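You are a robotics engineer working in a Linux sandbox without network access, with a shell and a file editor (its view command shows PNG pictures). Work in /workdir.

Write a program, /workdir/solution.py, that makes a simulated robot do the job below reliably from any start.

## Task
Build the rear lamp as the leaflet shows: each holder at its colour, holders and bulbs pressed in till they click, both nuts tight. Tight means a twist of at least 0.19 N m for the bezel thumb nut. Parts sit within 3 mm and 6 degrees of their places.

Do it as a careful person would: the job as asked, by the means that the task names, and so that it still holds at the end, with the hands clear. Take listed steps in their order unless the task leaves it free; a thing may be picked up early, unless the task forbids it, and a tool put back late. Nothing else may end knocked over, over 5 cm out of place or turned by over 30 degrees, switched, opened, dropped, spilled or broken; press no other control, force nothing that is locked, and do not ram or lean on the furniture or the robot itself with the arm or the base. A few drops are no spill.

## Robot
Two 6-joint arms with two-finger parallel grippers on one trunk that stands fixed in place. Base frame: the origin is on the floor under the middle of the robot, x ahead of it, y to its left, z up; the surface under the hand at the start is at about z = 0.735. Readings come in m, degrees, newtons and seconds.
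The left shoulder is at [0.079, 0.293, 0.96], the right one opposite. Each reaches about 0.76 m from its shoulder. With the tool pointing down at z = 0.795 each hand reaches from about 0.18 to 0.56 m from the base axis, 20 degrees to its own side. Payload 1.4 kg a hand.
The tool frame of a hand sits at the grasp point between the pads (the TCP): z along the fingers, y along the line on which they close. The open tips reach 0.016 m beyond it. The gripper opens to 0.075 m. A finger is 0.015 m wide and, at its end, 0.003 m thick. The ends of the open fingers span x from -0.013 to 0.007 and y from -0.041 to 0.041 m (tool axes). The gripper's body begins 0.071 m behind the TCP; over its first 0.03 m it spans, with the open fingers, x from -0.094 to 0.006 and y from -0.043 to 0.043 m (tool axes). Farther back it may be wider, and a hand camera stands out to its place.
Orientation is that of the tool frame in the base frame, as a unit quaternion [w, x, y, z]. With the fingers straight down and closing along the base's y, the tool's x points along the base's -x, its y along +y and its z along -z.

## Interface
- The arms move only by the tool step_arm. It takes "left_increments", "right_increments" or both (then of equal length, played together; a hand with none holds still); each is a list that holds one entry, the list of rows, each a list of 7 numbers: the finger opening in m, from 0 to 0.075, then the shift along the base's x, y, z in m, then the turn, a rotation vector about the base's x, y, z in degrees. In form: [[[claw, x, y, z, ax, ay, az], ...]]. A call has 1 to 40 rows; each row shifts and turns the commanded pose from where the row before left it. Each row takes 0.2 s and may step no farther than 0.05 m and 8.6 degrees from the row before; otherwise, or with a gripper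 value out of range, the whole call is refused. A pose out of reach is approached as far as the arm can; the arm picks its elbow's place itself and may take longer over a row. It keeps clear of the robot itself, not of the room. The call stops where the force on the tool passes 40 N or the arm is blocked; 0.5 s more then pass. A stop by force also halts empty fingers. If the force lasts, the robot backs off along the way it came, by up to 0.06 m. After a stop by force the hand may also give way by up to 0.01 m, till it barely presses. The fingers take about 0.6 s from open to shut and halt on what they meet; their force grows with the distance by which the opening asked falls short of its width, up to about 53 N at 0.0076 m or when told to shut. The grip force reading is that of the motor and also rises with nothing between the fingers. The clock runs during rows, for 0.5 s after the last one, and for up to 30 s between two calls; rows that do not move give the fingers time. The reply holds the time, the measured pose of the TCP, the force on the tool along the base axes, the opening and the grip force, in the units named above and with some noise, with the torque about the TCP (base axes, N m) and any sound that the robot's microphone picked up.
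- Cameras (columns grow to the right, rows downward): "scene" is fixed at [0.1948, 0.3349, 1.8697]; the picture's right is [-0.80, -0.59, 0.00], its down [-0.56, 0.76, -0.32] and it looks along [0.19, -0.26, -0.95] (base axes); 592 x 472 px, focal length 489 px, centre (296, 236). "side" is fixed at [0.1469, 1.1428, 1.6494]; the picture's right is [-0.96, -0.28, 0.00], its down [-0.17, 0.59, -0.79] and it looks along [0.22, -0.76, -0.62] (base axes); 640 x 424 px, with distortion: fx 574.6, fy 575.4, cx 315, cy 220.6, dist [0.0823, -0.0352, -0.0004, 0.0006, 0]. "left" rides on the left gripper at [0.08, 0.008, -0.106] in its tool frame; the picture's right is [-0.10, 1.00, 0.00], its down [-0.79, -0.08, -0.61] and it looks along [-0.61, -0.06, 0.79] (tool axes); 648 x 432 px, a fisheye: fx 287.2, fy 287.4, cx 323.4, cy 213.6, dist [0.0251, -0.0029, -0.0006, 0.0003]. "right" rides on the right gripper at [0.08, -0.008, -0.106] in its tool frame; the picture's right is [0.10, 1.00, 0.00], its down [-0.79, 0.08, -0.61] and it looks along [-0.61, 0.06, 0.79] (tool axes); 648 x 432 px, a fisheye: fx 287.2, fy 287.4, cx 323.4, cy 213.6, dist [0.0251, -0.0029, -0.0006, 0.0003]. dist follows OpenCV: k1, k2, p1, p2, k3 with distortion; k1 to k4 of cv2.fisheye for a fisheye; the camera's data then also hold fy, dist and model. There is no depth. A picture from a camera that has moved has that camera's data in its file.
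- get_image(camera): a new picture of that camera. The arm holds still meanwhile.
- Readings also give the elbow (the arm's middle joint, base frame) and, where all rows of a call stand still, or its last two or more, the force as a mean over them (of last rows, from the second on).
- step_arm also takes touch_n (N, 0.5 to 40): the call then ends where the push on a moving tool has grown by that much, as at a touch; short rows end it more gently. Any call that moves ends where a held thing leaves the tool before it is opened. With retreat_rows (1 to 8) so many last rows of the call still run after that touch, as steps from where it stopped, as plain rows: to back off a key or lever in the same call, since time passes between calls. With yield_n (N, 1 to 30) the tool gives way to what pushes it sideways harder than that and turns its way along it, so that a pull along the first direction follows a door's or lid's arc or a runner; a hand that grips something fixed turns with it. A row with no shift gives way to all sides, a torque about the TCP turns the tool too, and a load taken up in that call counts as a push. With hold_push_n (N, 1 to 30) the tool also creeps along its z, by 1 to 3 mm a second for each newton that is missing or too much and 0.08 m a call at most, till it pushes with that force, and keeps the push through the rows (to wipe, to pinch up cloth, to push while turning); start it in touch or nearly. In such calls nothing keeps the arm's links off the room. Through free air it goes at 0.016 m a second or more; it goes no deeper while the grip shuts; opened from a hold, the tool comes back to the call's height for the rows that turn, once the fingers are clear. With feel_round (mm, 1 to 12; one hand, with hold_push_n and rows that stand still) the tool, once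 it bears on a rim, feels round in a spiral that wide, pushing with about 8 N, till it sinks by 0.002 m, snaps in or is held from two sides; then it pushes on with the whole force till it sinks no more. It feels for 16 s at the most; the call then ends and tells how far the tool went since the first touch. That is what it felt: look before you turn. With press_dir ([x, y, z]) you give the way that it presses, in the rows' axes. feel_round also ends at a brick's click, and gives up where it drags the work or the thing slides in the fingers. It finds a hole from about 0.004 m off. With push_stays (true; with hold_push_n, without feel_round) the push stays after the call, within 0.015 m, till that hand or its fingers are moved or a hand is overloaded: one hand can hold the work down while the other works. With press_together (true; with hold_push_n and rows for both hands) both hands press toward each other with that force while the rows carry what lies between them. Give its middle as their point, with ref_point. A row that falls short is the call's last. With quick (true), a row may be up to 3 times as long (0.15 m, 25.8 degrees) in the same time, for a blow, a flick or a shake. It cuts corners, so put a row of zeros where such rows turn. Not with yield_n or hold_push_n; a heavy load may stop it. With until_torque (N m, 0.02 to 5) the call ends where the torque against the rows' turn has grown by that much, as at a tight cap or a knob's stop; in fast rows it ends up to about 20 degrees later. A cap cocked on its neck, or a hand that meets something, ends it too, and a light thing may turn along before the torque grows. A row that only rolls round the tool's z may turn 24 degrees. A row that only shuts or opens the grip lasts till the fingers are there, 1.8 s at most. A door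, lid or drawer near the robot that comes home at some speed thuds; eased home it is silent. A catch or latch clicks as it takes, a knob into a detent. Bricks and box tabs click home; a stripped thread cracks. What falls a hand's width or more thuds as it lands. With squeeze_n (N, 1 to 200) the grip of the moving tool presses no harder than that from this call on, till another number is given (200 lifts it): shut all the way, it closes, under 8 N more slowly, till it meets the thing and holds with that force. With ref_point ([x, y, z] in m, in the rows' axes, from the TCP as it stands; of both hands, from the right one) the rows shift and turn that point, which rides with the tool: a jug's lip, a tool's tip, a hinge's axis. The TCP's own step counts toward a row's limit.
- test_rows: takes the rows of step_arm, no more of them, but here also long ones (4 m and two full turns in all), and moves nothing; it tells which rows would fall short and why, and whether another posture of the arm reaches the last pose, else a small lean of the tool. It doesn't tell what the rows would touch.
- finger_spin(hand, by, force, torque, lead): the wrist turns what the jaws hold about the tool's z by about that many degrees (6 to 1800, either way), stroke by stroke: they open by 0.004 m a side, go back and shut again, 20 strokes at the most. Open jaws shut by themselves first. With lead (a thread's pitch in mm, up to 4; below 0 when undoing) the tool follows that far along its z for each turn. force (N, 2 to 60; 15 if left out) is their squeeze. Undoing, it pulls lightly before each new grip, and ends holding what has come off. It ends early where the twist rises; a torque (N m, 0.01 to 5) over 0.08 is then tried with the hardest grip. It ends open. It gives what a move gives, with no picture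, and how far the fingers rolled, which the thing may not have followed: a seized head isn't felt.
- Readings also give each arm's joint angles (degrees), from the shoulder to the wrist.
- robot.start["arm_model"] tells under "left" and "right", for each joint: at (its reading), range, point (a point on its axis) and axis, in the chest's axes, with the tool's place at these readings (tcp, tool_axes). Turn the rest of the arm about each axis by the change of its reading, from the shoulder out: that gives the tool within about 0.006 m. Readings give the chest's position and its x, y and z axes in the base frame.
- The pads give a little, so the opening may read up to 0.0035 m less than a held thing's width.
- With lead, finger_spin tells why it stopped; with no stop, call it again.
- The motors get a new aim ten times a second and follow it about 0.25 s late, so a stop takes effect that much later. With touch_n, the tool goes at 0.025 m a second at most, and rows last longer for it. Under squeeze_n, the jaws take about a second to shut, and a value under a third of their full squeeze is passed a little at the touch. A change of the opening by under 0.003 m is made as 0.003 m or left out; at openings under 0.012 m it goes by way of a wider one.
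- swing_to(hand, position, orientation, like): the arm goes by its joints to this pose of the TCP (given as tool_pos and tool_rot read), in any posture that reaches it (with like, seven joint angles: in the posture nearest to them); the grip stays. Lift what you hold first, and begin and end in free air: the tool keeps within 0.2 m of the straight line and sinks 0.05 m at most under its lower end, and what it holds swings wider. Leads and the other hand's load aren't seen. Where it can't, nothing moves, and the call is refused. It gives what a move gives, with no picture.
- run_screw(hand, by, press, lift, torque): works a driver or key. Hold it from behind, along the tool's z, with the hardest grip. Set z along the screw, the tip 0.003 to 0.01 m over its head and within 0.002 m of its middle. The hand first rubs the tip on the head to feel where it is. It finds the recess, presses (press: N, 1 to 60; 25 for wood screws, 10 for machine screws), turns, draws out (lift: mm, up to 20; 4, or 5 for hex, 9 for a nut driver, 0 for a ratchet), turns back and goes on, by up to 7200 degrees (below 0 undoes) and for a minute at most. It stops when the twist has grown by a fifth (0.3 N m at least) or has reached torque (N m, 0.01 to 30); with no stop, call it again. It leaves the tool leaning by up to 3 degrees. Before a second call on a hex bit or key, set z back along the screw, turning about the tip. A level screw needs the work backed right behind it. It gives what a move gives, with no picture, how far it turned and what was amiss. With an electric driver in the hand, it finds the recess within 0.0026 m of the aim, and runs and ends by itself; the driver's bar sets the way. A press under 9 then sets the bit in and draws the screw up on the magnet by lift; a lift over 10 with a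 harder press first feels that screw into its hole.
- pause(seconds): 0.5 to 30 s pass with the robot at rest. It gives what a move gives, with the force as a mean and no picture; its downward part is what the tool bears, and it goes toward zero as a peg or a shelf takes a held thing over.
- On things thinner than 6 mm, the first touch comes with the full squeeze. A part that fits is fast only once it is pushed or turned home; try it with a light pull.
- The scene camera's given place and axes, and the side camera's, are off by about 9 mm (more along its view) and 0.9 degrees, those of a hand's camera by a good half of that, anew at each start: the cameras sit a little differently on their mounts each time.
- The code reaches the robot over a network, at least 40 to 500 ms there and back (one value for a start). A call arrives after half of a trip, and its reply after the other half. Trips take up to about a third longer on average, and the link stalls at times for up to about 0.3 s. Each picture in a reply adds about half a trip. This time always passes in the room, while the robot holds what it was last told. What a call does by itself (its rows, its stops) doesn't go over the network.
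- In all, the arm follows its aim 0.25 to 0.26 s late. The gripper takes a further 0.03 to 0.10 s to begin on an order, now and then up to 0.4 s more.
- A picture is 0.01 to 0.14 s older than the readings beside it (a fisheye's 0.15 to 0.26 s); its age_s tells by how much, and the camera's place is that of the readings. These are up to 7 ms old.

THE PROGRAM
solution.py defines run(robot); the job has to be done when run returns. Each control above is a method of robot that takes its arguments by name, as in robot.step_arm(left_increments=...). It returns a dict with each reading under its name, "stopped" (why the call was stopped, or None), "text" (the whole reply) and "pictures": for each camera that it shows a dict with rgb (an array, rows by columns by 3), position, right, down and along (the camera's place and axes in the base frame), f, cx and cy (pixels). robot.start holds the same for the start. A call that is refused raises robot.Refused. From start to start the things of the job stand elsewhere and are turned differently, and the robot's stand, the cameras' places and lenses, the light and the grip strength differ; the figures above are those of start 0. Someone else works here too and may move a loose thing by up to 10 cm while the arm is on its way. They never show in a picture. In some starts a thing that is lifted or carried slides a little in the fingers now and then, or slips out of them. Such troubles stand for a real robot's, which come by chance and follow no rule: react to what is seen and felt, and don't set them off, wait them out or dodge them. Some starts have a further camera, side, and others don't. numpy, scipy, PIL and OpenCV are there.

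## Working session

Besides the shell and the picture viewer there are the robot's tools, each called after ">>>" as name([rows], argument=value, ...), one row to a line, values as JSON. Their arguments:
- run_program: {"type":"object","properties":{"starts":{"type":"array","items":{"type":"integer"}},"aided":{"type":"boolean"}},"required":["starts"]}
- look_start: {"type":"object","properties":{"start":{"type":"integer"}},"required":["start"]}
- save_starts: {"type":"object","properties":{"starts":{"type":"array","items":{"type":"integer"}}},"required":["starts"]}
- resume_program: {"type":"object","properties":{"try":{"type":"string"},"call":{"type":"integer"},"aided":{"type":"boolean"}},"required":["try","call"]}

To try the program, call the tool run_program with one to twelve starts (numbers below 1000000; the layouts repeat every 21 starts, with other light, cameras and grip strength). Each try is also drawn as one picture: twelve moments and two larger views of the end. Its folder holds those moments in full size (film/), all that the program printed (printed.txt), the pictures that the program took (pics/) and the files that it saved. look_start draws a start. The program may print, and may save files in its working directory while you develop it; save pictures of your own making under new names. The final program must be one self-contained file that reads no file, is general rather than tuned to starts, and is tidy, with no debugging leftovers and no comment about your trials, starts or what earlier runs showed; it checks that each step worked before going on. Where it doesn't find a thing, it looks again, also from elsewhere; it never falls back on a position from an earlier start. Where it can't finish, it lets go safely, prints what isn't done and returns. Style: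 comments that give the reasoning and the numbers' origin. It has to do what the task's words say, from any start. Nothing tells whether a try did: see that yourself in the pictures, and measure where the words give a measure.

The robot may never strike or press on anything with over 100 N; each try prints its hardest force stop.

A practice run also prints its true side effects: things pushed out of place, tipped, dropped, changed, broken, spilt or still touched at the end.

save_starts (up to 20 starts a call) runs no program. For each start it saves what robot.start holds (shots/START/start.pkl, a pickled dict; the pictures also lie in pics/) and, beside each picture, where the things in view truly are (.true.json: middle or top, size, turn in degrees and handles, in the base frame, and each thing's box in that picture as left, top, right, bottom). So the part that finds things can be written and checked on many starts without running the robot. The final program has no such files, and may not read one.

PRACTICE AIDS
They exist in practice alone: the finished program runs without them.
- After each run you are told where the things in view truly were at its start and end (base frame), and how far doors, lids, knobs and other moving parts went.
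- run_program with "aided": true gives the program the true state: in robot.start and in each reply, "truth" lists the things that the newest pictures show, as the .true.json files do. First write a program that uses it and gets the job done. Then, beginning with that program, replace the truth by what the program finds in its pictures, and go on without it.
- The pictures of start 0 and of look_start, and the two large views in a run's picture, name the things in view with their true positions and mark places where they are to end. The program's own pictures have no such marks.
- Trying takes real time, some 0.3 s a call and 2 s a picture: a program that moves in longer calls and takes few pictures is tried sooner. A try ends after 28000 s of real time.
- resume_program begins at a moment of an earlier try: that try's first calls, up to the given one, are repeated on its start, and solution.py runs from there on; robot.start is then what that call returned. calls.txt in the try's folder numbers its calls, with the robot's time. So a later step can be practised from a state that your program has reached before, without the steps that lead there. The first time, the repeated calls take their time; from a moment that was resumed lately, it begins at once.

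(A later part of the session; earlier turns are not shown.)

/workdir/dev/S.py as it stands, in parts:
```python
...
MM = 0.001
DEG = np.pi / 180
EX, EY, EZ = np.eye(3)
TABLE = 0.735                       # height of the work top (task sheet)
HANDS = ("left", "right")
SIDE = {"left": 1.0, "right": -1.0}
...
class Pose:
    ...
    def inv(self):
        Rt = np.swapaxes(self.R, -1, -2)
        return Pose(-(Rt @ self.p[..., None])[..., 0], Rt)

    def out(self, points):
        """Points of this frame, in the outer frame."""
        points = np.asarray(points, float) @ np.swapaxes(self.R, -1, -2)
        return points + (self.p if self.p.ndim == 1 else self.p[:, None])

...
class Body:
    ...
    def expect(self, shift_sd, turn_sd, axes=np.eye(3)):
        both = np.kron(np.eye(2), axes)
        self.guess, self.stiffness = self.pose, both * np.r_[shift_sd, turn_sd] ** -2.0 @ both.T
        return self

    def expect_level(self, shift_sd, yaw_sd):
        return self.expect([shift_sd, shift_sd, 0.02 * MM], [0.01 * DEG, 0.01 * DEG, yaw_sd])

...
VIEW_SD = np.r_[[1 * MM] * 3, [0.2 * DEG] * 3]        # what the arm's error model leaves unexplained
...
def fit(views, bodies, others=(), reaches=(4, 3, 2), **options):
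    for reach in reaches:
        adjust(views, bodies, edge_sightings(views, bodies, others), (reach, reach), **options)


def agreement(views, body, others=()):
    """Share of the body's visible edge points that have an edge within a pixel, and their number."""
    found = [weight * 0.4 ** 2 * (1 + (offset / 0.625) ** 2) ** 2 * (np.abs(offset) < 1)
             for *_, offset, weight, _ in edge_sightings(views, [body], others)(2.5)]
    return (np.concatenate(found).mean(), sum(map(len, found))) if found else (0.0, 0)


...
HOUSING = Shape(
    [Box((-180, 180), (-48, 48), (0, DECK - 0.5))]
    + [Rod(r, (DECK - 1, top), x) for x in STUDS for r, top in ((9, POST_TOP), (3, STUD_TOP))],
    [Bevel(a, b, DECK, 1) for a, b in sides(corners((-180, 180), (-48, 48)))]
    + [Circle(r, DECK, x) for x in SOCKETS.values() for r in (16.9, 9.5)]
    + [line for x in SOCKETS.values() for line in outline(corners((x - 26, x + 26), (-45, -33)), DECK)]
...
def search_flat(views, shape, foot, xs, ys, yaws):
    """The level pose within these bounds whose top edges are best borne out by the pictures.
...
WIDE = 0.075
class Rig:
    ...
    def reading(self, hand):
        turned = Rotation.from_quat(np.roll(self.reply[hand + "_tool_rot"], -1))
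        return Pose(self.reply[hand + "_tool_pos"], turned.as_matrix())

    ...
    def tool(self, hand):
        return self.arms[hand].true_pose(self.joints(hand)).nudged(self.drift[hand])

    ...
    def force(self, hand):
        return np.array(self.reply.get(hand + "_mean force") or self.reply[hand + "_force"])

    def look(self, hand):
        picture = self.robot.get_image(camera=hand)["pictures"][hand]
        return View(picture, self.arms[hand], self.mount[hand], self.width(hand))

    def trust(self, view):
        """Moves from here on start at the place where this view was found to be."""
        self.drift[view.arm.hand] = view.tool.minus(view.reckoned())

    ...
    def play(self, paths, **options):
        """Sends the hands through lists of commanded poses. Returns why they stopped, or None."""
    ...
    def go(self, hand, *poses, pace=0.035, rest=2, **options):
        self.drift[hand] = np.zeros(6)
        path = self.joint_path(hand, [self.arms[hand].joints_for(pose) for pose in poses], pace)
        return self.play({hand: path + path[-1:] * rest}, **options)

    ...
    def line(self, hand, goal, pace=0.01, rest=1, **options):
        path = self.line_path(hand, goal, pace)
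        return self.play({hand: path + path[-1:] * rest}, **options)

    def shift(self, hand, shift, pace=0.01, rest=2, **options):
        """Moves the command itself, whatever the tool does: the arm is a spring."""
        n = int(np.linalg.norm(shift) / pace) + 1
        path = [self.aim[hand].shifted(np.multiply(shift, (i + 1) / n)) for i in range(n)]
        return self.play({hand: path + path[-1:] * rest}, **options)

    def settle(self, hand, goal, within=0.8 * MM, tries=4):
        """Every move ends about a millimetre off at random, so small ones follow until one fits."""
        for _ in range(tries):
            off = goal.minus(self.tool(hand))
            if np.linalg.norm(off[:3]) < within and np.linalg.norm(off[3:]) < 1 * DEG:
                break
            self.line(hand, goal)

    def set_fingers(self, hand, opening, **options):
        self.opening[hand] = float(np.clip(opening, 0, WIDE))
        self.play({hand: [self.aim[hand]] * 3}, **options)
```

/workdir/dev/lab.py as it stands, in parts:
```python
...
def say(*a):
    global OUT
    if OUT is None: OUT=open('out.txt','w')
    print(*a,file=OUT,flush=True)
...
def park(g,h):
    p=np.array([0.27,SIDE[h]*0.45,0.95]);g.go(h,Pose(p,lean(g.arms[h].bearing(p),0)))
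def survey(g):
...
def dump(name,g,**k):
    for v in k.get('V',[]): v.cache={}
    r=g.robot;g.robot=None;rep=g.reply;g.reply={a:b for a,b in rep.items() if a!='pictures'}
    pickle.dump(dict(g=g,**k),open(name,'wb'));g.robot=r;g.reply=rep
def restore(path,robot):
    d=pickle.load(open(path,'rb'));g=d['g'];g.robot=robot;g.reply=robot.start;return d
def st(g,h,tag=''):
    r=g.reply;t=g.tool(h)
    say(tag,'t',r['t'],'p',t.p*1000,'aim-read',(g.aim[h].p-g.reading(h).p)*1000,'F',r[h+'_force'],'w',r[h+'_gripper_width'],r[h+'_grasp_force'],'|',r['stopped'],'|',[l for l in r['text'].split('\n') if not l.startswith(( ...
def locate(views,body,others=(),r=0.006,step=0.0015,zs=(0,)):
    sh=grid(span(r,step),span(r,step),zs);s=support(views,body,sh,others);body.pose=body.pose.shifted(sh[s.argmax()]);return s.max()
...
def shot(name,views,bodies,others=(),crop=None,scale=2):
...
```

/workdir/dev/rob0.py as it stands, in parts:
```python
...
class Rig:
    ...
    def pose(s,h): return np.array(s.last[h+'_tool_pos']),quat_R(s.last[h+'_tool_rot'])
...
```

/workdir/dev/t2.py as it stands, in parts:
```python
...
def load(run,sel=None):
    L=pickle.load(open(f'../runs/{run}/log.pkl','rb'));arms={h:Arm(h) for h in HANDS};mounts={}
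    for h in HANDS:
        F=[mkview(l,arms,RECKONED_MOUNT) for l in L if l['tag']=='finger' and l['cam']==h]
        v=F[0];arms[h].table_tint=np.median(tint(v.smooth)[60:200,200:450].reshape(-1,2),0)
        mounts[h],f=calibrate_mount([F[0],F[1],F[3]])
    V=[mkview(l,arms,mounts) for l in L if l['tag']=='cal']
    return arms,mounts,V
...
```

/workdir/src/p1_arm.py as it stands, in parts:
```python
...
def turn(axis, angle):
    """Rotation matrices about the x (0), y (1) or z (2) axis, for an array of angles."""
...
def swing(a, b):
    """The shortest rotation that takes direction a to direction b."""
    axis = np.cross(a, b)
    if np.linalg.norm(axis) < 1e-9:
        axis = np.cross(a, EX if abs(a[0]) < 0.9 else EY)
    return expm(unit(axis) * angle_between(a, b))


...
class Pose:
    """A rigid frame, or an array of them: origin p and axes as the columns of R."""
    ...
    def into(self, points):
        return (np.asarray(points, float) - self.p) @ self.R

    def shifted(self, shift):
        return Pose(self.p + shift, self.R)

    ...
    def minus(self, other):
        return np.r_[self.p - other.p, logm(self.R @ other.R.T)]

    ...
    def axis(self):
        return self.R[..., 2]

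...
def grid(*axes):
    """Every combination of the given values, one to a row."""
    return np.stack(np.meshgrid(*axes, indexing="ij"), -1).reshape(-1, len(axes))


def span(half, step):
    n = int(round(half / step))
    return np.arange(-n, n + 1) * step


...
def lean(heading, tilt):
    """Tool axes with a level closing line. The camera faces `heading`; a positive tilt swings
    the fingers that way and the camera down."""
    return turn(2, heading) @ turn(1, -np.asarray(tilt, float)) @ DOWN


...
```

View /workdir/tmp/m.png

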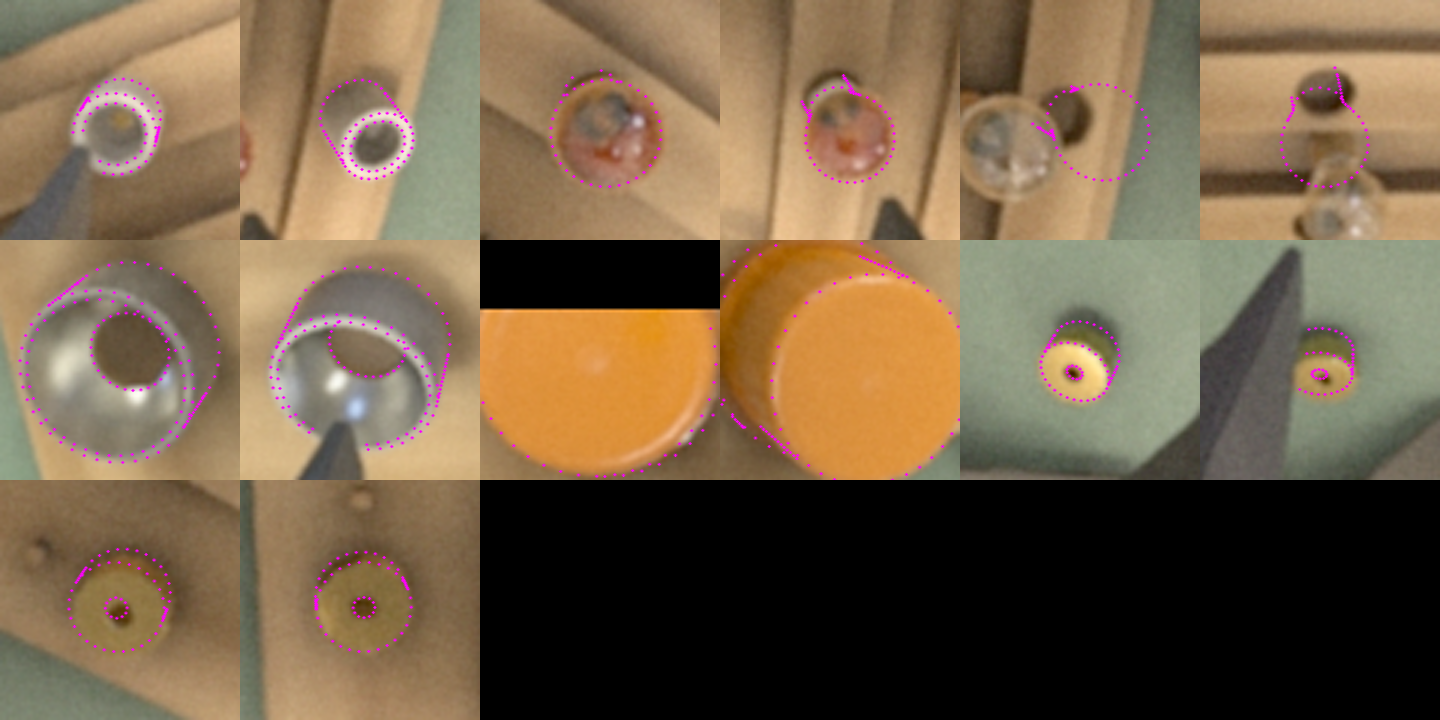

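```bash
cd /workdir && cat >> dev/lab.py <<'E'
def find_housing(g,H,h='right',guess=None):
    a=g.arms[h];U=[]
    for y,hd in ((-0.1,20),(0.02,50)):
        g.go(h,Pose([0.36,y*-SIDE[h],0.88],lean(-SIDE[h]*hd*DEG,5*DEG)));U.append(g.look(h))
    c=H.pose.p if guess is None else guess
    b=search_flat(U,HOUSING,TABLE,c[0]+np.array([-.02,.02]),c[1]+np.array([-.02,.02]),H.pose.yaw+span(4*DEG,0.5*DEG));fit(U,[b]);H.pose=b.pose;H.expect_level(1*MM,0.3*DEG)
    say('housing',H.pose.p*1000,H.pose.yaw/DEG,agreement(U,H))
def pick(g,h,b,height,heading,tilt,opening,others,squeeze=None,tag=''):
    R=lean(heading,tilt);G=lambda:Pose(b.pose.out([0,0,height]),R)
    g.opening[h]=opening;up=g.tool(h);up.p[2]=max(up.p[2],0.88);g.go(h,up,G().shifted(EZ*0.1));g.go(h,G().shifted(-R[:,2]*0.045))
    v=g.look(h);locate([v],b,others,0.004,0.001);b.expect([3*MM,3*MM,0.7*MM],[1*DEG]*3);fit([v],[b],others,view_sd=VIEW_SD/30);say(tag,'pre',b.pose.p*1000,agreement([v],b,others))
    g.line(h,G().shifted(-R[:,2]*0.015));g.line(h,G(),pace=0.005);g.settle(h,G());st(g,h,'at')
    g.set_fingers(h,0,**({'squeeze_n':squeeze} if squeeze else {'squeeze_n':200}));g.play({h:[g.aim[h]]*3});st(g,h,'shut')
    held=g.tool(h).inv()@b.pose;held.p[1]=0
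    g.shift(h,[0,0,0.06]);st(g,h,'lifted')
    return inhand(g,h,b,held,tag)
def inhand(g,h,b,held,tag='',v=None):
    v=v or g.look(h);b.pose=v.tool@held;b.expect([2*MM,0.5*MM,1.5*MM],[1*DEG,4*DEG,1*DEG],v.tool.R);fit([v],[b],view_sd=VIEW_SD/100);new=v.tool.inv()@b.pose
    say(tag,'inhand',new.minus(held)/s6,agreement([v],b));shot(f'in_{tag}.png',[v],[b],crop=(b.middle,90),scale=3);return new
def hover(g,h,b,held,H,target,heading,tag='',gap=0.02,others=()):
    R=lean(heading,0);a=held.axis;tilt=np.arctan2(-a[0],-a[2]);R=lean(heading,tilt);R=swing(R@a,EZ)@R
    T=lambda:Pose(target()-R@held.p,R)
    up=g.tool(h);up.p[2]=max(up.p[2],0.88);g.go(h,up,T().shifted(EZ*(gap+0.06)));g.go(h,T().shifted(EZ*gap))
    v=g.look(h);held=inhand(g,h,b,held,tag+'h',v);H.expect([0.01*MM]*3,[0.01*DEG]*3);fit([v],[H],[b,*others]);g.trust(v);say('drift',g.drift[h]/s6,agreement([v],H,[b,*others]))
    R=swing(R@held.axis,EZ)@R;T=Pose(target()-R@held.p,R);g.settle(h,T.shifted(EZ*gap));return held,T
def pst(g,h,held,target,tag):
    r=g.reply;P=g.tool(h)@held
    say(tag,'off',(P.p-target)*1000,'axis',P.axis[:2]/DEG,'lag',(g.aim[h].p-g.reading(h).p)*1000,'F',g.force(h),'w',r[h+'_gripper_width'],'|',(r['stopped'] or '')[:60],'|',[l for l in r['text'].split('\n') if not l.startswith(('left','right','t:','chest','stopped'))])
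E
cat > solution.py <<'E'
import sys; sys.path.insert(0,'/workdir/dev')
from lab import *
def run(robot):
    d=restore('/workdir/runs/007_start0/state.pkl',robot);g=d['g'];B=d['B'];H=B[0];P=pickle.load(open('/workdir/tmp/parts0.pkl','rb'))
    g.aim={h:g.reading(h) for h in HANDS};g.drift={h:np.zeros(6) for h in HANDS};g.opening={h:WIDE for h in HANDS}
    h='right';find_housing(g,H,h,np.array([0.34,0.015,0]))
    b=P['white'];held=pick(g,h,b,0.0275,0,10*DEG,0.04,B,tag='white')
    sock=lambda z:H.pose.out([0.102,0,z*MM])
    held,T=hover(g,h,b,held,H,lambda:sock(20),20*DEG,'white')
    g.line(h,T.shifted(EZ*0.004));g.settle(h,T.shifted(EZ*0.004),0.6*MM);pst(g,h,held,sock(20),'above')
    g.line(h,T.shifted(EZ*-0.02),pace=0.003,touch_n=4);pst(g,h,held,sock(20),'touch')
    for i in range(9):
        g.shift(h,[0,0,-0.005]);pst(g,h,held,sock(20),'press')
    say(g.reply['text'])
    for i in range(7):
        g.shift(h,[0,0,0.008]);pst(g,h,held,sock(20),'up')
    g.set_fingers(h,0.04);g.shift(h,[0,0,0.05]);v=g.look(h);shot('after.png',[v],[],crop=(sock(30),100),scale=3)
    b.pose=Pose(sock(10));b.expect([1*MM,1*MM,3*MM],[1*DEG]*3);fit([v],[b,H]);say('seated',H.pose.into(b.pose.p)*1000)
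    h='right';b2=P['amber'];held=pick(g,h,b2,0.043,0,10*DEG,0.04,B,squeeze=25,tag='amber')
    park(g,h)
    dump('state.pkl',g,B=B,P=P,held=held)
E
```

```text
(no output)
```

>>> resume_program(try="007_start0", call=150)

```text
start 0: the program ran to its end; ended at 325 s after 57 calls; force stops 0; side effects: rl bulb is still touched; picture: runs/008_start0/film.png
truly, at the start (base frame, m): rear lamp housing middle [0.45, 0.015, 0.771], turned -90.0 degrees; reflector cup middle [0.471, 0.544, 0.754], turned 21.0 degrees; amber lens middle [0.534, 0.418, 0.763], turned -180.0 degrees; reflector cup middle [0.446, 0.418, 0.757], turned -180.0 degrees; red lens middle [0.691, 0.311, 0.754], turned -146.0 degrees; reflector cup middle [0.446, 0.342, 0.757], turned -180.0 degrees; red lens middle [0.557, 0.512, 0.763], turned 13.0 degrees; reflector cup middle [0.461, 0.243, 0.757], turned 167.0 degrees; clear lens middle [0.566, 0.234, 0.76], turned -2.0 degrees; lamp bezel middle [0.578, -0.002, 0.761], turned -83.0 degrees; orange bulb holder middle [0.418, -0.185, 0.746], turned 106.0 degrees; amber flasher bulb middle [0.485, -0.312, 0.768], turned 0.0 degrees; red bulb holder middle [0.369, -0.411, 0.747], turned 31.0 degrees; clear signal bulb middle [0.522, -0.447, 0.754], turned -36.0 degrees; blue bulb holder middle [0.423, -0.556, 0.747], turned 107.0 degrees; clear signal bulb middle [0.459, -0.383, 0.768], turned 142.0 degrees
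truly, at the end (base frame, m): rear lamp housing middle [0.351, 0.012, 0.771], turned -91.0 degrees; reflector cup middle [0.471, 0.544, 0.754], turned 21.0 degrees; amber lens middle [0.534, 0.418, 0.763], turned -180.0 degrees; reflector cup middle [0.446, 0.418, 0.757], turned -180.0 degrees; red lens middle [0.691, 0.311, 0.754], turned -146.0 degrees; reflector cup middle [0.446, 0.342, 0.757], turned -180.0 degrees; red lens middle [0.557, 0.512, 0.763], turned 13.0 degrees; reflector cup middle [0.461, 0.243, 0.757], turned 167.0 degrees; clear lens middle [0.566, 0.234, 0.76], turned -2.0 degrees; lamp bezel middle [0.578, -0.002, 0.761], turned -83.0 degrees; orange bulb holder middle [0.418, -0.185, 0.746], turned 106.0 degrees; amber flasher bulb middle [0.284, -0.45, 0.929], turned -35.0 degrees; red bulb holder middle [0.369, -0.411, 0.747], turned 31.0 degrees; clear signal bulb middle [0.522, -0.447, 0.755], turned -36.0 degrees; blue bulb holder middle [0.423, -0.556, 0.747], turned 107.0 degrees; clear signal bulb middle [0.459, -0.383, 0.768], turned 142.0 degrees
```

```bash
cd /workdir/runs/008_start0 && cut -c1-260 out.txt; cat > /workdir/dev/cat.py <<'E'
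import sys,numpy as np;from PIL import Image;from vw import grid
a=sys.argv[1:];cols=int(a.pop(0));sc=float(a.pop(0))
grid([np.array(Image.open(f).convert('RGB')) for f in a],cols,labels=[f.split('/')[-1] for f in a],scale=sc)
E
python3 /workdir/dev/cat.py 4 0.7 in_white.png in_whiteh.png after.png in_amber.png
```

```text
housing [339.51  14.36 735.  ] -90.33737217441997 (np.float64(0.860862716844738), 1042)
white pre [ 422.09 -311.23  744.96] (np.float64(0.8846878064114873), 82)
at t 260.4 p [ 422.02 -310.89  772.36] aim-read [-1.57  1.69 -0.46] F [-0.4, 0.1, 0.4] w 0.0395 0.1 | None | ["right joints allow a turn about the tool's z of: [120.0, -120.0]"]
shut t 263.2 p [ 421.92 -310.88  772.39] aim-read [-1.47  1.69 -0.46] F [0.0, 0.6, 0.1] w 0.022 53.0 | None | ["right joints allow a turn about the tool's z of: [120.0, -120.0]"]
lifted t 265.7 p [ 420.28 -310.58  827.16] aim-read [-0.37  1.39  4.94] F [0.3, -0.6, -0.4] w 0.022 53.1 | None | ["right joints allow a turn about the tool's z of: [120.0, -120.0]"]
white inhand [ 0.27  0.19 -0.64 -0.95  0.49  0.16] (np.float64(0.6576886405718738), 58)
whiteh inhand [ 0.24  0.02 -0.22 -0.4  -0.06  0.07] (np.float64(0.6871147484775504), 58)
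drift [-0.11 -0.09 -0.05 -0.01  0.09  0.01] (np.float64(0.9005493216848018), 646)
above off [-0.39 -0.08  4.27] axis [ 0.09 -0.1 ] lag [-3.18  0.45 -2.03] F [0.1 0.3 1. ] w 0.022 |  | []
touch off [-0.25 -0.08 -1.66] axis [-0.04 -0.01] lag [-3.22  0.35  1.18] F [ 0.5 -0.2 -1.7] w 0.022 | stopped in row 6 (right hand): the force on the tool changed | []
press off [-0.54  0.29 -2.17] axis [-0.04 -0.  ] lag [-2.92 -0.05 -3.32] F [ 0.01 -0.41  2.33] w 0.022 |  | []
press off [-0.15 -0.08 -2.56] axis [-0.04 -0.01] lag [-3.32  0.35 -7.92] F [-1.02 -0.4   4.52] w 0.022 |  | []
press off [-0.04 -0.47 -3.66] axis [-0.04 -0.02] lag [ -3.42   0.75 -11.82] F [-1.56 -0.88  6.21] w 0.022 |  | []
press off [ 0.03 -0.11 -5.04] axis [0.07 0.01] lag [ -3.52   0.35 -15.42] F [-1.86 -1.09  9.33] w 0.022 |  | []
press off [-0.25 -0.02 -6.04] axis [0.07 0.01] lag [ -3.22   0.25 -19.42] F [-2.2  -1.72 11.58] w 0.022 |  | []
press off [-0.09 -0.03 -7.02] axis [0.18 0.03] lag [ -3.42   0.25 -23.42] F [-3.65 -2.56 15.3 ] w 0.022 |  | []
press off [-0.17 -0.29 -8.12] axis [0.16 0.14] lag [ -3.32   0.45 -27.32] F [-3.4  -2.48 18.49] w 0.022 |  | []
press off [ -0.12  -0.13 -12.02] axis [0.16 0.14] lag [ -3.32   0.25 -28.42] F [-3.81 -2.99 18.61] w 0.022 |  | ['heard: snap']
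press off [ -0.12  -0.13 -12.32] axis [0.18 0.15] lag [ -3.32   0.25 -33.12] F [-4.5  -4.01 22.22] w 0.022 |  | []
t: 291.6
left_tool_pos: [0.2841, 0.4587, 0.9515]
left_tool_rot: [0.017, -0.301, 0.953, 0.029]
left_force: [-0.1, -0.3, 0.2]
left_mean force: [0.02, -0.35, 0.2]
left_ft_torque: [0.01, 0.02, 0.01]
left_gripper_width: 0.0395
left_grasp_force: 0.1
left_joint angles: [-33.8, 7.8, 0.0, 102.3, 67.1, 92.7, 1.2]
left_elbow: [0.1059, 0.3309, 1.2219]
right_tool_pos: [0.3501, -0.08, 0.7725]
right_tool_rot: [0.108, -0.176, 0.979, 0.007]
right_force: [-4.4, -3.8, 21.7]
right_mean force: [-4.5, -4.01, 22.22]
right_ft_torque: [0.09, 0.04, -0.03]
right_gripper_width: 0.022
right_grasp_force: 52.6
right_joint angles: [37.5, 33.5, 0.0, 110.6, 24.6, 94.9, 16.6]
right_elbow: [0.1921, -0.1989, 1.1799]
right joints allow a turn about the tool's z of: [100.0, -140.0]
chest position: [-0.0002, 0.0001, 0.96]
chest axes: [[1.0, 0.0, 0.0003], [0.0, 1.0, 0.0], [-0.0003, 0.0, 1.0]]
up off [  0.17  -0.5  -11.82] axis [0.18 0.14] lag [ -3.62   0.65 -25.62] F [-3.16 -3.11 18.21] w 0.022 |  | []
up off [ -0.03   0.07 -11.02] axis [0.18 0.15] lag [ -3.42   0.05 -18.42] F [-1.62 -1.15 14.58] w 0.022 |  | []
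up off [  0.15  -0.11 -10.52] axis [0.18 0.14] lag [ -3.62   0.25 -10.92] F [-0.98 -0.74  9.02] w 0.022 |  | []
up off [ -0.45   0.13 -10.02] axis [0.18 0.04] lag [-3.02  0.05 -3.42] F [0.81 1.22 1.97] w 0.022 |  | []
up off [ 0.13 -0.62 -9.71] axis [0.18 0.02] lag [-3.62  0.85  4.28] F [0.37 1.03 0.45] w 0.022 |  | []
up off [-0.13 -0.43 -8.88] axis [0.31 0.05] lag [-3.42  0.65 11.48] F [ 1.34  1.7  -5.49] w 0.022 |  | []
up off [-2.04 -0.89 -3.65] axis [0.42 0.05] lag [-1.62  1.15 14.28] F [ 0.95  1.45 -6.34] w 0.022 |  | []
seated [102.05  -0.24  10.16]
amber pre [ 475.32 -308.71  744.14] (np.float64(0.7818093094332464), 58)
at t 315.7 p [ 473.61 -310.61  786.57] aim-read [-2.77  0.06  0.73] F [-1.5, -0.2, 0.7] w 0.0399 0.0 | None | ["right joints allow a turn about the tool's z of: [120.0, -120.0]"]
shut t 319.5 p [ 473.61 -310.91  786.2 ] aim-read [-2.77  0.36  1.13] F [0.5, 0.0, 1.4] w 0.0236 21.3 | None | ["right joints allow a turn about the tool's z of: [120.0, -120.0]"]
lifted t 322.0 p [ 470.5  -310.88  840.46] aim-read [-0.07  0.36  7.03] F [-0.2, -0.5, -0.1] w 0.0236 21.3 | None | ["right joints allow a turn about the tool's z of: [120.0, -120.0]"]
amber inhand [ 1.09  0.61  0.28  0.21  2.2  -0.04] (np.float64(0.631441728795989), 59)
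```

View /workdir/tmp/m.png

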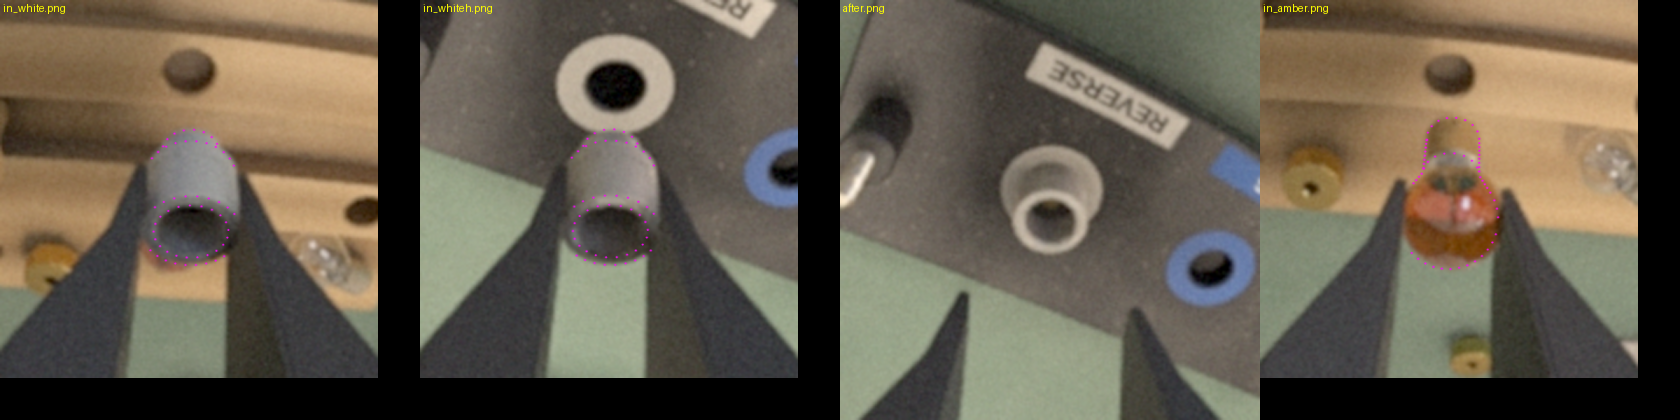

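```bash
cd /workdir && tail -1 runs/008_start0/calls.txt && cat >> dev/lab.py <<'E'
def probe(g,h,held,T,target,offs,depth,push=0.008,d=EY):
    for o in offs:
        U=T.shifted(d*o*MM);g.line(h,U.shifted(EZ*0.004));g.settle(h,U.shifted(EZ*0.004),0.5*MM,6);pst(g,h,held,target,f'above {o}')
        g.line(h,U.shifted(EZ*-depth),pace=0.003,touch_n=3);pst(g,h,held,target,'   touch')
        g.shift(h,[0,0,-push]);pst(g,h,held,target,'   push')
        g.shift(h,[0,0,push+0.004]);g.line(h,U.shifted(EZ*0.008))
E
cat > solution.py <<'E'
import sys; sys.path.insert(0,'/workdir/dev')
from lab import *
def run(robot):
    d=restore('/workdir/runs/008_start0/state.pkl',robot);g=d['g'];B=d['B'];H=B[0];P=d['P'];heldb=d['held']
    h='left';find_housing(g,H,h)
    sock=lambda z:H.pose.out([0.102,0,z*MM]);W=P['white'];W.pose=Pose(sock(10))
    b=P['cup'];held=pick(g,h,b,0.025,0,10*DEG,0.07,B,squeeze=25,tag='cup')
    held,T=hover(g,h,b,held,H,lambda:sock(40),-45*DEG,'cup',others=[W])
    probe(g,h,held,T,sock(40),[3,2,1.3,-1.3,-2],0.012)
    g.settle(h,T.shifted(EZ*0.004),0.5*MM,6);g.line(h,T.shifted(EZ*-0.03),pace=0.003,touch_n=3);pst(g,h,held,sock(40),'down');g.shift(h,[0,0,-0.008]);pst(g,h,held,sock(40),'push');g.shift(h,[0,0,0.008])
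    g.set_fingers(h,0.065);g.shift(h,[0,0,0.04]);v=g.look(h);b.pose=Pose(sock(20));b.expect([1*MM,1*MM,3*MM],[1*DEG]*3);fit([v],[b,H],[W]);say('cup seated',H.pose.into(b.pose.p)*1000);shot('cup.png',[v],[b],crop=(sock(30),100),scale=3)
    g.shift(h,[0,0,0.04]);park(g,h)
    h='right';b2=P['amber'];held,T=hover(g,h,b2,heldb,H,lambda:sock(40-1.7),20*DEG,'bulb',others=[W,b])
    probe(g,h,held,T,sock(40-1.7),[3,2,1.3,-1.3,-2],0.008)
    g.settle(h,T.shifted(EZ*0.004),0.5*MM,6);g.line(h,T.shifted(EZ*-0.03),pace=0.003,touch_n=3);pst(g,h,held,sock(38.3),'down')
    for i in range(8):
        g.shift(h,[0,0,-0.005]);pst(g,h,held,sock(38.3),'press')
    g.shift(h,[0,0,0.036]);pst(g,h,held,sock(38.3),'up')
    g.set_fingers(h,0.04);g.shift(h,[0,0,0.04]);v=g.look(h);b2.pose=Pose(sock(24));locate([v],b2,[W,b],0,1,span(0.008,0.001));b2.expect([.3*MM,.3*MM,3*MM],[.3*DEG]*3);fit([v],[b2,H],[W,b]);say('bulb seated',H.pose.into(b2.pose.p)*1000);shot('bulb.png',[v],[b2],crop=(sock(45),100),scale=3)
    g.shift(h,[0,0,0.04]);park(g,h)
    h='left';b3=P['lens'];held=pick(g,h,b3,0.03,0,15*DEG,0.07,B,squeeze=25,tag='lens')
    held,T=hover(g,h,b3,held,H,lambda:sock(46),-45*DEG,'lens',gap=0.035,others=[W,b])
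    probe(g,h,held,T,sock(46),[3,2,1.3,-1.3,-2],0.012)
    g.settle(h,T.shifted(EZ*0.004),0.5*MM,6);g.line(h,T.shifted(EZ*-0.03),pace=0.003,touch_n=3);pst(g,h,held,sock(46),'down');g.shift(h,[0,0,-0.008]);pst(g,h,held,sock(46),'push');g.shift(h,[0,0,0.008])
    g.set_fingers(h,0.065);g.shift(h,[0,0,0.04]);v=g.look(h);b3.pose=Pose(sock(40));locate([v],b3,[],0,1,span(0.008,0.001));b3.expect([.5*MM,.5*MM,3*MM],[1*DEG]*3);fit([v],[b3,H],[W,b]);say('lens seated',H.pose.into(b3.pose.p)*1000);shot('lens.png',[v],[b3],crop=(sock(55),120),scale=2.5)
    g.shift(h,[0,0,0.04]);park(g,h)
    dump('state.pkl',g,B=B,P=P)
E
```

```text
207 325.4 s step_arm
```

>>> resume_program(try="008_start0", call=207)

```text
start 0: the program ran to its end; ended at 660 s after 246 calls; force stops 0; side effects: none; picture: runs/009_start0/film.png
truly, at the start (base frame, m): rear lamp housing middle [0.45, 0.015, 0.771], turned -90.0 degrees; reflector cup middle [0.471, 0.544, 0.754], turned 21.0 degrees; amber lens middle [0.534, 0.418, 0.763], turned -180.0 degrees; reflector cup middle [0.446, 0.418, 0.757], turned -180.0 degrees; red lens middle [0.691, 0.311, 0.754], turned -146.0 degrees; reflector cup middle [0.446, 0.342, 0.757], turned -180.0 degrees; red lens middle [0.557, 0.512, 0.763], turned 13.0 degrees; reflector cup middle [0.461, 0.243, 0.757], turned 167.0 degrees; clear lens middle [0.566, 0.234, 0.76], turned -2.0 degrees; lamp bezel middle [0.578, -0.002, 0.761], turned -83.0 degrees; orange bulb holder middle [0.418, -0.185, 0.746], turned 106.0 degrees; amber flasher bulb middle [0.485, -0.312, 0.768], turned 0.0 degrees; red bulb holder middle [0.369, -0.411, 0.747], turned 31.0 degrees; clear signal bulb middle [0.522, -0.447, 0.754], turned -36.0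 degrees; blue bulb holder middle [0.423, -0.556, 0.747], turned 107.0 degrees; clear signal bulb middle [0.459, -0.383, 0.768], turned 142.0 degrees
truly, at the end (base frame, m): rear lamp housing middle [0.351, 0.012, 0.771], turned -91.0 degrees; reflector cup middle [0.471, 0.544, 0.754], turned 21.0 degrees; amber lens middle [0.349, -0.09, 0.794], turned 135.0 degrees; reflector cup middle [0.446, 0.418, 0.757], turned -180.0 degrees; red lens middle [0.691, 0.311, 0.754], turned -146.0 degrees; reflector cup middle [0.349, -0.089, 0.768], turned 134.0 degrees; red lens middle [0.557, 0.512, 0.763], turned 13.0 degrees; reflector cup middle [0.461, 0.243, 0.757], turned 167.0 degrees; clear lens middle [0.566, 0.234, 0.76], turned -2.0 degrees; lamp bezel middle [0.578, -0.002, 0.761], turned -83.0 degrees; orange bulb holder middle [0.418, -0.185, 0.746], turned 106.0 degrees; red bulb holder middle [0.369, -0.411, 0.747], turned 31.0 degrees; clear signal bulb middle [0.522, -0.447, 0.755], turned -36.0 degrees; blue bulb holder middle [0.423, -0.556, 0.747], turned 107.0 degrees; clear signal bulb middle [0.459, -0.383, 0.768], turned 142.0 degrees; clear signal bulb middle [0.521, -0.239, 0.755], turned -34.0 degrees
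```

```bash
cd /workdir/runs/009_start0 && cut -c1-200 out.txt | sed -e 's/stopped in row.*the force on[^|]*/T/' -e 's/| *| \[\]//' -e 's/\["[a-z]* joints allow.*//'; python3 /workdir/dev/cat.py 3 0.8 in_cuph.png in_bulbh.png in_lensh.png cup.png bulb.png lens.png
```

```text
housing [337.77  11.92 735.  ] -90.9578018383457 (np.float64(0.8467220428442698), 1019)
cup pre [432.18 342.91 743.1 ] (np.float64(0.7025033847815325), 147)
at t 345.5 p [432.4  342.6  767.75] aim-read [-1.28  1.18 -0.55] F [0.9, -0.4, 0.7] w 0.0695 0.1 | None | 
shut t 349.1 p [431.02 342.87 767.18] aim-read [0.12 0.88 0.05] F [-1.0, -0.4, -0.3] w 0.0498 25.9 | None | 
lifted t 351.6 p [428.48 343.69 823.71] aim-read [ 1.92 -0.12  3.65] F [-0.4, 0.2, -0.8] w 0.0498 25.8 | None | 
cup inhand [-0.13  0.01 -0.74 -0.01  0.39 -0.  ] (np.float64(0.7090513444845639), 126)
cuph inhand [ 0.2  -0.03  0.13  0.04  0.11 -0.01] (np.float64(0.6902707214467227), 128)
drift [-0.42 -0.4  -0.04 -0.05  0.03 -0.06] (np.float64(0.8557036980143133), 212)
above 3 off [0.15 3.36 4.11] axis [-0.23  0.17] lag [ 0.87 -0.62  3.67] F [ 0.9 -1.5 -0.9] w 0.0502 
   touch off [1.69 2.64 3.76] axis [-0.33  0.22] lag [-0.69 -0.    1.27] F [-2.2  3.3  0.2] w 0.0502 | T| []
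   push off [ 1.87  0.89 -1.28] axis [-0.29  0.32] lag [-0.79  1.8  -1.73] F [-0.34  0.96  0.6 ] w 0.0502 
above 2 off [0.01 2.75 4.05] axis [-0.06 -0.03] lag [ 1.12 -0.55  6.39] F [ 1.  -2.1 -0.5] w 0.0502 
   touch off [0.92 2.44 1.15] axis [-0.29  0.32] lag [ 0.26 -0.87  1.17] F [ 0.9  0.4 -0.8] w 0.0502 | T| []
   push off [ 1.76  0.39 -3.19] axis [-0.45  0.87] lag [-0.44  1.03 -2.63] F [0.02 0.11 0.88] w 0.0502 
above 1.3 off [-0.43  1.33  4.22] axis [-0.11 -0.15] lag [ 0.89 -0.51  6.72] F [-0.7 -0.6  0.2] w 0.0502 
   touch off [0.46 0.71 3.81] axis [-0.34  0.19] lag [ 0.26 -0.12 -1.07] F [ 1.7 -0.9 -0.4] w 0.0502 | T| []
   push off [ 1.76 -1.29  1.05] axis [-0.69  0.58] lag [-0.84  1.78 -6.47] F [ 0.14 -0.2   0.32] w 0.0502 
above -1.3 off [-1.23 -0.2   0.43] axis [ 0.14 -0.14] lag [-1.68 -0.94  2.37] F [ 2.1 -1.  -0.7] w 0.0502 
   touch off [-0.98 -0.94 -0.42] axis [0.07 0.  ] lag [-1.7  -0.44  0.71] F [ 0.5  1.3 -0.5] w 0.0502 | T| []
   push off [-0.2  -1.03 -6.01] axis [-0.24  0.13] lag [-2.3  -0.34 -1.79] F [-1.02  1.95 -0.09] w 0.0502 
above -2 off [ 0.37 -2.35  4.39] axis [-0.18 -0.02] lag [-0.82 -0.15  4.37] F [ 0.9 -0.4 -0.7] w 0.0502 
   touch off [ 0.12 -1.91  0.72] axis [0.01 0.16] lag [-0.86 -0.57 -0.14] F [-0.9  0.6 -0.2] w 0.0502 | T| []
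   push off [ 0.24 -2.19 -0.08] axis [0.01 0.16] lag [-0.96 -0.27 -7.34] F [-0.9   1.75  2.11] w 0.0502 
down off [ 0.27 -0.33  3.37] axis [-0.02  0.07] lag [ 0.1   0.77 -0.  ] F [-0.1  0.5 -0.1] w 0.0502 | T| []
push off [ 1.11 -0.35 -0.43] axis [-0.05 -0.04] lag [-0.7   0.87 -4.2 ] F [-0.76  1.66  0.35] w 0.0502 
cup seated [101.99   0.25  19.19]
bulbh inhand [-0.09 -0.17 -0.28  0.68 -1.46 -0.11] (np.float64(0.6284633896180561), 56)
drift [-0.91 -1.68 -0.15 -0.01  0.15 -0.24] (np.float64(0.8831516575521311), 592)
above 3 off [0.57 3.4  4.21] axis [0.05 0.15] lag [-7.95  0.57  1.88] F [ 1.2  0.7 -0.3] w 0.0232 
   touch off [-0.03  2.69 -0.33] axis [-0.15 -0.  ] lag [-7.47  1.18  1.55] F [-0.4  0.1 -0.5] w 0.0232 | T| []
   push off [ 0.37  2.32 -0.72] axis [-0.16 -0.01] lag [-7.87  1.58 -6.05] F [0.2  0.55 4.59] w 0.0232 
above 2 off [0.06 1.97 4.53] axis [0.03 0.24] lag [-6.71  1.99  5.74] F [ 0.1  0.1 -0.4] w 0.0232 
   touch off [1.81 4.78 0.54] axis [-0.64 -0.56] lag [-8.02 -0.29 -0.4 ] F [-0.6  0.4  0.1] w 0.0232 | T| []
   push off [1.82 4.78 0.04] axis [-0.64 -0.56] lag [-8.02 -0.29 -7.9 ] F [-1.39 -0.68  3.41] w 0.0232 
above 1.3 off [-0.25  1.08  3.67] axis [0.18 0.02] lag [-7.34 -0.3  -0.08] F [-0.4 -0.7  0. ] w 0.0232 
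   touch off [ 0.38  2.79 -0.18] axis [ 0.09 -0.1 ] lag [-7.89 -1.95  0.84] F [-0.6 -0.4  0.4] w 0.0232 | T| []
   push off [ 0.95  2.04 -0.79] axis [-0.03 -0.13] lag [-8.39 -1.15 -6.56] F [-0.51  0.38  4.59] w 0.0232 
above -1.3 off [-0.55 -1.43  4.22] axis [0.27 0.15] lag [-7.3  -1.54  2.05] F [-1.  -1.1  0.5] w 0.0232 
   touch off [ 1.25  0.68 -4.83] axis [-0.25 -0.17] lag [-8.4  -3.41 -1.13] F [-0.4 -0.7 -0.7] w 0.0232 
   push off [  0.94   0.72 -11.76] axis [-0.37 -0.18] lag [-7.9  -3.51 -2.23] F [-0.54 -0.22  0.48] w 0.0232 
above -2 off [-0.05 -1.88  4.06] axis [-0.03 -0.16] lag [-6.85 -1.88  2.27] F [ 0.7  0.8 -0.1] w 0.0232 
   touch off [ 2.02 -1.   -3.97] axis [-0.55 -0.49] lag [-8.52 -2.48 -1.76] F [ 0.   0.9 -0.4] w 0.0232 
   push off [  2.35  -0.49 -12.46] axis [-0.44 -0.46] lag [-8.82 -3.08 -1.26] F [0.04 0.46 2.01] w 0.0232 
down off [ 2.32  1.09 -1.01] axis [-0.13 -0.15] lag [-6.95  1.46  0.12] F [-0.9  0.2  0.1] w 0.0232 | T| []
press off [ 2.04  1.08 -2.51] axis [-0.13 -0.14] lag [-6.65  1.46 -3.38] F [-0.71  0.24  1.23] w 0.0232 
press off [  1.43   0.72 -10.57] axis [0.03 0.24] lag [-6.05  1.46 -0.28] F [-0.38 -0.52  0.3 ] w 0.0232 
press off [  1.56   0.99 -12.57] axis [0.03 0.24] lag [-6.15  1.16 -3.28] F [-0.2  -0.11  4.17] w 0.0232 
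press off [  1.46   1.08 -12.87] axis [0.03 0.24] lag [-6.05  1.06 -7.98] F [-1.03 -0.43  4.89] w 0.0232 
press off [  1.57   0.89 -13.37] axis [0.03 0.24] lag [ -6.15   1.26 -12.48] F [-1.07 -0.69  7.53] w 0.0232 
press off [  1.77   0.89 -13.87] axis [0.03 0.24] lag [ -6.35   1.26 -16.98] F [-2.02 -0.59 10.65] w 0.0232 
press off [  1.88   0.99 -14.27] axis [0.04 0.24] lag [ -6.45   1.16 -21.58] F [-2.15 -0.85 12.98] w 0.0232 
press off [  1.4    1.07 -15.37] axis [0.03 0.24] lag [ -5.95   1.06 -25.48] F [-1.86 -1.59 16.21] w 0.0232 |  | ['heard: snap']
up off [  1.45   0.88 -12.87] axis [0.05 0.13] lag [-6.05  1.36  8.02] F [-1.17 -0.08 -4.48] w 0.0232 
bulb seated [102.62   0.22  14.53]
lens pre [519.5  418.9  743.97] (np.float64(0.7669324896529189), 117)
at t 561.4 p [519.12 419.79 773.78] aim-read [ 1.1   3.55 -1.85] F [-0.6, -0.7, 0.0] w 0.0699 0.0 | None | 
shut t 565.1 p [519.81 419.61 773.55] aim-read [ 0.4   3.75 -1.65] F [0.2, -0.7, 1.4] w 0.0502 25.7 | None | 
lifted t 567.6 p [516.72 418.38 826.67] aim-read [3.   4.95 5.45] F [0.0, 0.1, -0.1] w 0.0502 25.8 | None | 
lens inhand [-0.65 -0.42  0.98  0.13  0.09 -0.04] (np.float64(0.6733115577697754), 100)
lensh inhand [-0.02  0.51 -0.33 -1.55  0.32  0.42] (np.float64(0.7857398465275764), 98)
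drift [-1.35 -1.2  -0.25  0.02  0.08 -0.17] (np.float64(0.7717664344413129), 181)
above 3 off [-0.58  1.9   5.49] axis [-0.2   0.25] lag [2.63 3.31 4.53] F [-2.   2.7 -0.4] w 0.0502 
   touch off [ 1.4   0.87 -1.68] axis [-0.59  0.8 ] lag [ 1.28  4.64 -0.13] F [ 0.4  0.1 -0.1] w 0.0502 | T| []
   push off [ 2.41  0.92 -3.15] axis [-0.44  0.88] lag [ 0.18  4.54 -6.63] F [-0.7   0.2   0.34] w 0.0502 
above 2 off [-0.05  2.42  4.87] axis [-0.11 -0.16] lag [0.78 3.15 0.97] F [ 0.7 -0.7  0.4] w 0.0502 
   touch off [ 0.88 -0.26 -3.85] axis [-0.43  0.58] lag [-0.03  5.17 -7.21] F [-0.2 -0.4  0.2] w 0.0502 
   push off [ 1.18 -0.75 -6.09] axis [-0.54  0.62] lag [ -0.23   5.67 -13.01] F [-0.51  0.32  4.31] w 0.0502 
above 1.3 off [-0.09  0.92  3.8 ] axis [-0.12  0.09] lag [1.06 2.99 1.28] F [ 0.1 -1.2 -0.5] w 0.0502 
   touch off [ 1.8  -0.52  1.04] axis [-0.43  0.6 ] lag [-0.68  4.27  1.26] F [-1.2  0.7 -1. ] w 0.0502 | T| []
   push off [ 1.21 -0.85 -2.59] axis [-0.49  0.73] lag [ 0.02  4.57 -3.14] F [-0.19  0.19  0.97] w 0.0502 
above -1.3 off [-0.05 -1.48  4.29] axis [ 0.08 -0.02] lag [-0.92  3.06  0.96] F [-0.6  1.4  0. ] w 0.0502 
   touch off [-0.2  -0.85 -0.04] axis [ 0.25 -0.2 ] lag [-0.93  2.63 -0.02] F [0.1 0.  0.2] w 0.0502 | T| []
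   push off [ 0.12 -2.21 -2.86] axis [-0.03  0.02] lag [-1.03  3.93 -5.32] F [ 0.16 -0.32  0.82] w 0.0502 
above -2 off [-0.38 -0.3   2.01] axis [ 0.33 -0.35] lag [0.57 1.13 4.43] F [-0.6 -0.2 -0.3] w 0.0502 
   touch off [-1.21 -0.86  1.77] axis [ 0.26 -0.21] lag [ 1.43  0.99 -0.86] F [ 1.  -0.2 -0.2] w 0.0502 | T| []
   push off [-0.66 -1.03 -2.1 ] axis [ 0.08 -0.01] lag [ 1.03  1.09 -5.06] F [ 0.3  -0.52  0.24] w 0.0502 
down off [ 1.05  0.31 -3.46] axis [-0.22  0.24] lag [2.46 0.21 0.96] F [0.8 0.5 0.3] w 0.0502 | T| []
push off [ 1.54 -1.61 -5.39] axis [-0.45  0.57] lag [ 2.16  2.01 -5.24] F [-0.46  0.65  0.19] w 0.0502 
lens seated [101.89  -0.44  39.59]
```

View /workdir/tmp/m.png

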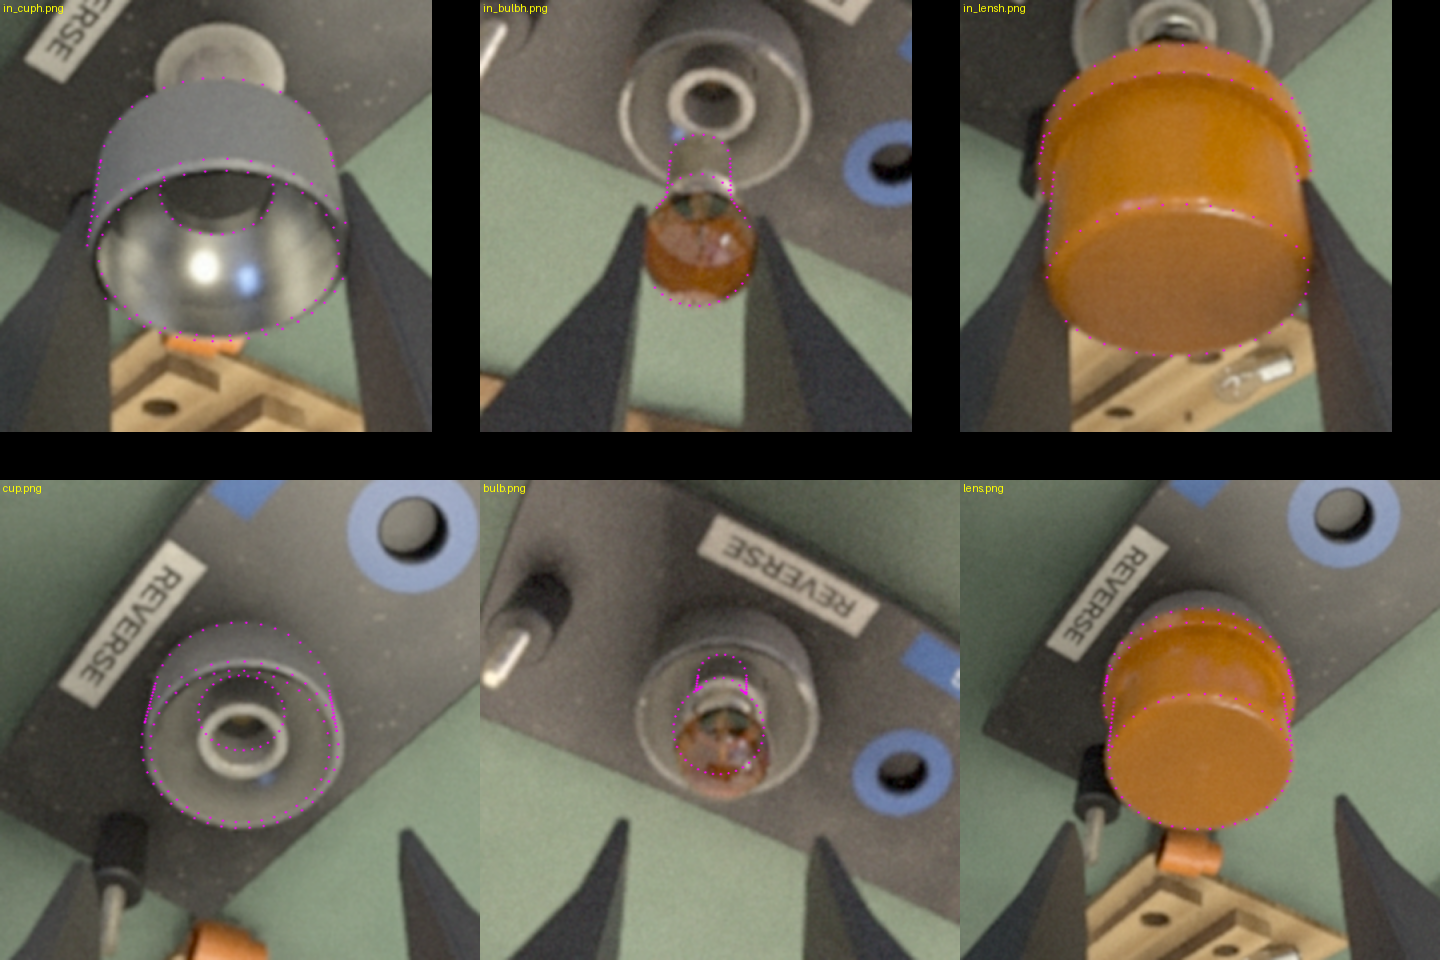

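```bash
cd /workdir && df -h . | tail -1; du -sh runs/* shots; ls runs/007_start0/pics | head -4
cat > solution.py <<'E'
import sys; sys.path.insert(0,'/workdir/dev')
from lab import *
def run(robot):
    g=Rig(robot);V=survey(g)
    for h in HANDS:
        a=g.arms[h];s=SIDE[h]
        for r,t,bs in ((0.42,0,(-30,-12,6,24,42)),(0.54,20,(36,21,6,-9,-24))):
            for b in bs:
                p=a.base+r*turn(2,s*b*DEG)[:,0];p[2]=0.855
                g.go(h,Pose(p,lean(s*b*DEG,t*DEG)));V.append(g.look(h))
        park(g,h)
    for v in V: v.rgb=cv2.imencode('.png',v.rgb)[1]
    dump('state.pkl',g,V=V)
E
```

```text
/dev/vda        252G  2.7G   79G   4% /
1.8M	runs/002_start20
6.6M	runs/004_start0
100M	runs/005_start0
99M	runs/005_start13
79M	runs/006_start13
43M	runs/007_start0
15M	runs/008_start0
17M	runs/009_start0
190M	shots
000_left.json
000_left.png
000_right.json
000_right.png
```

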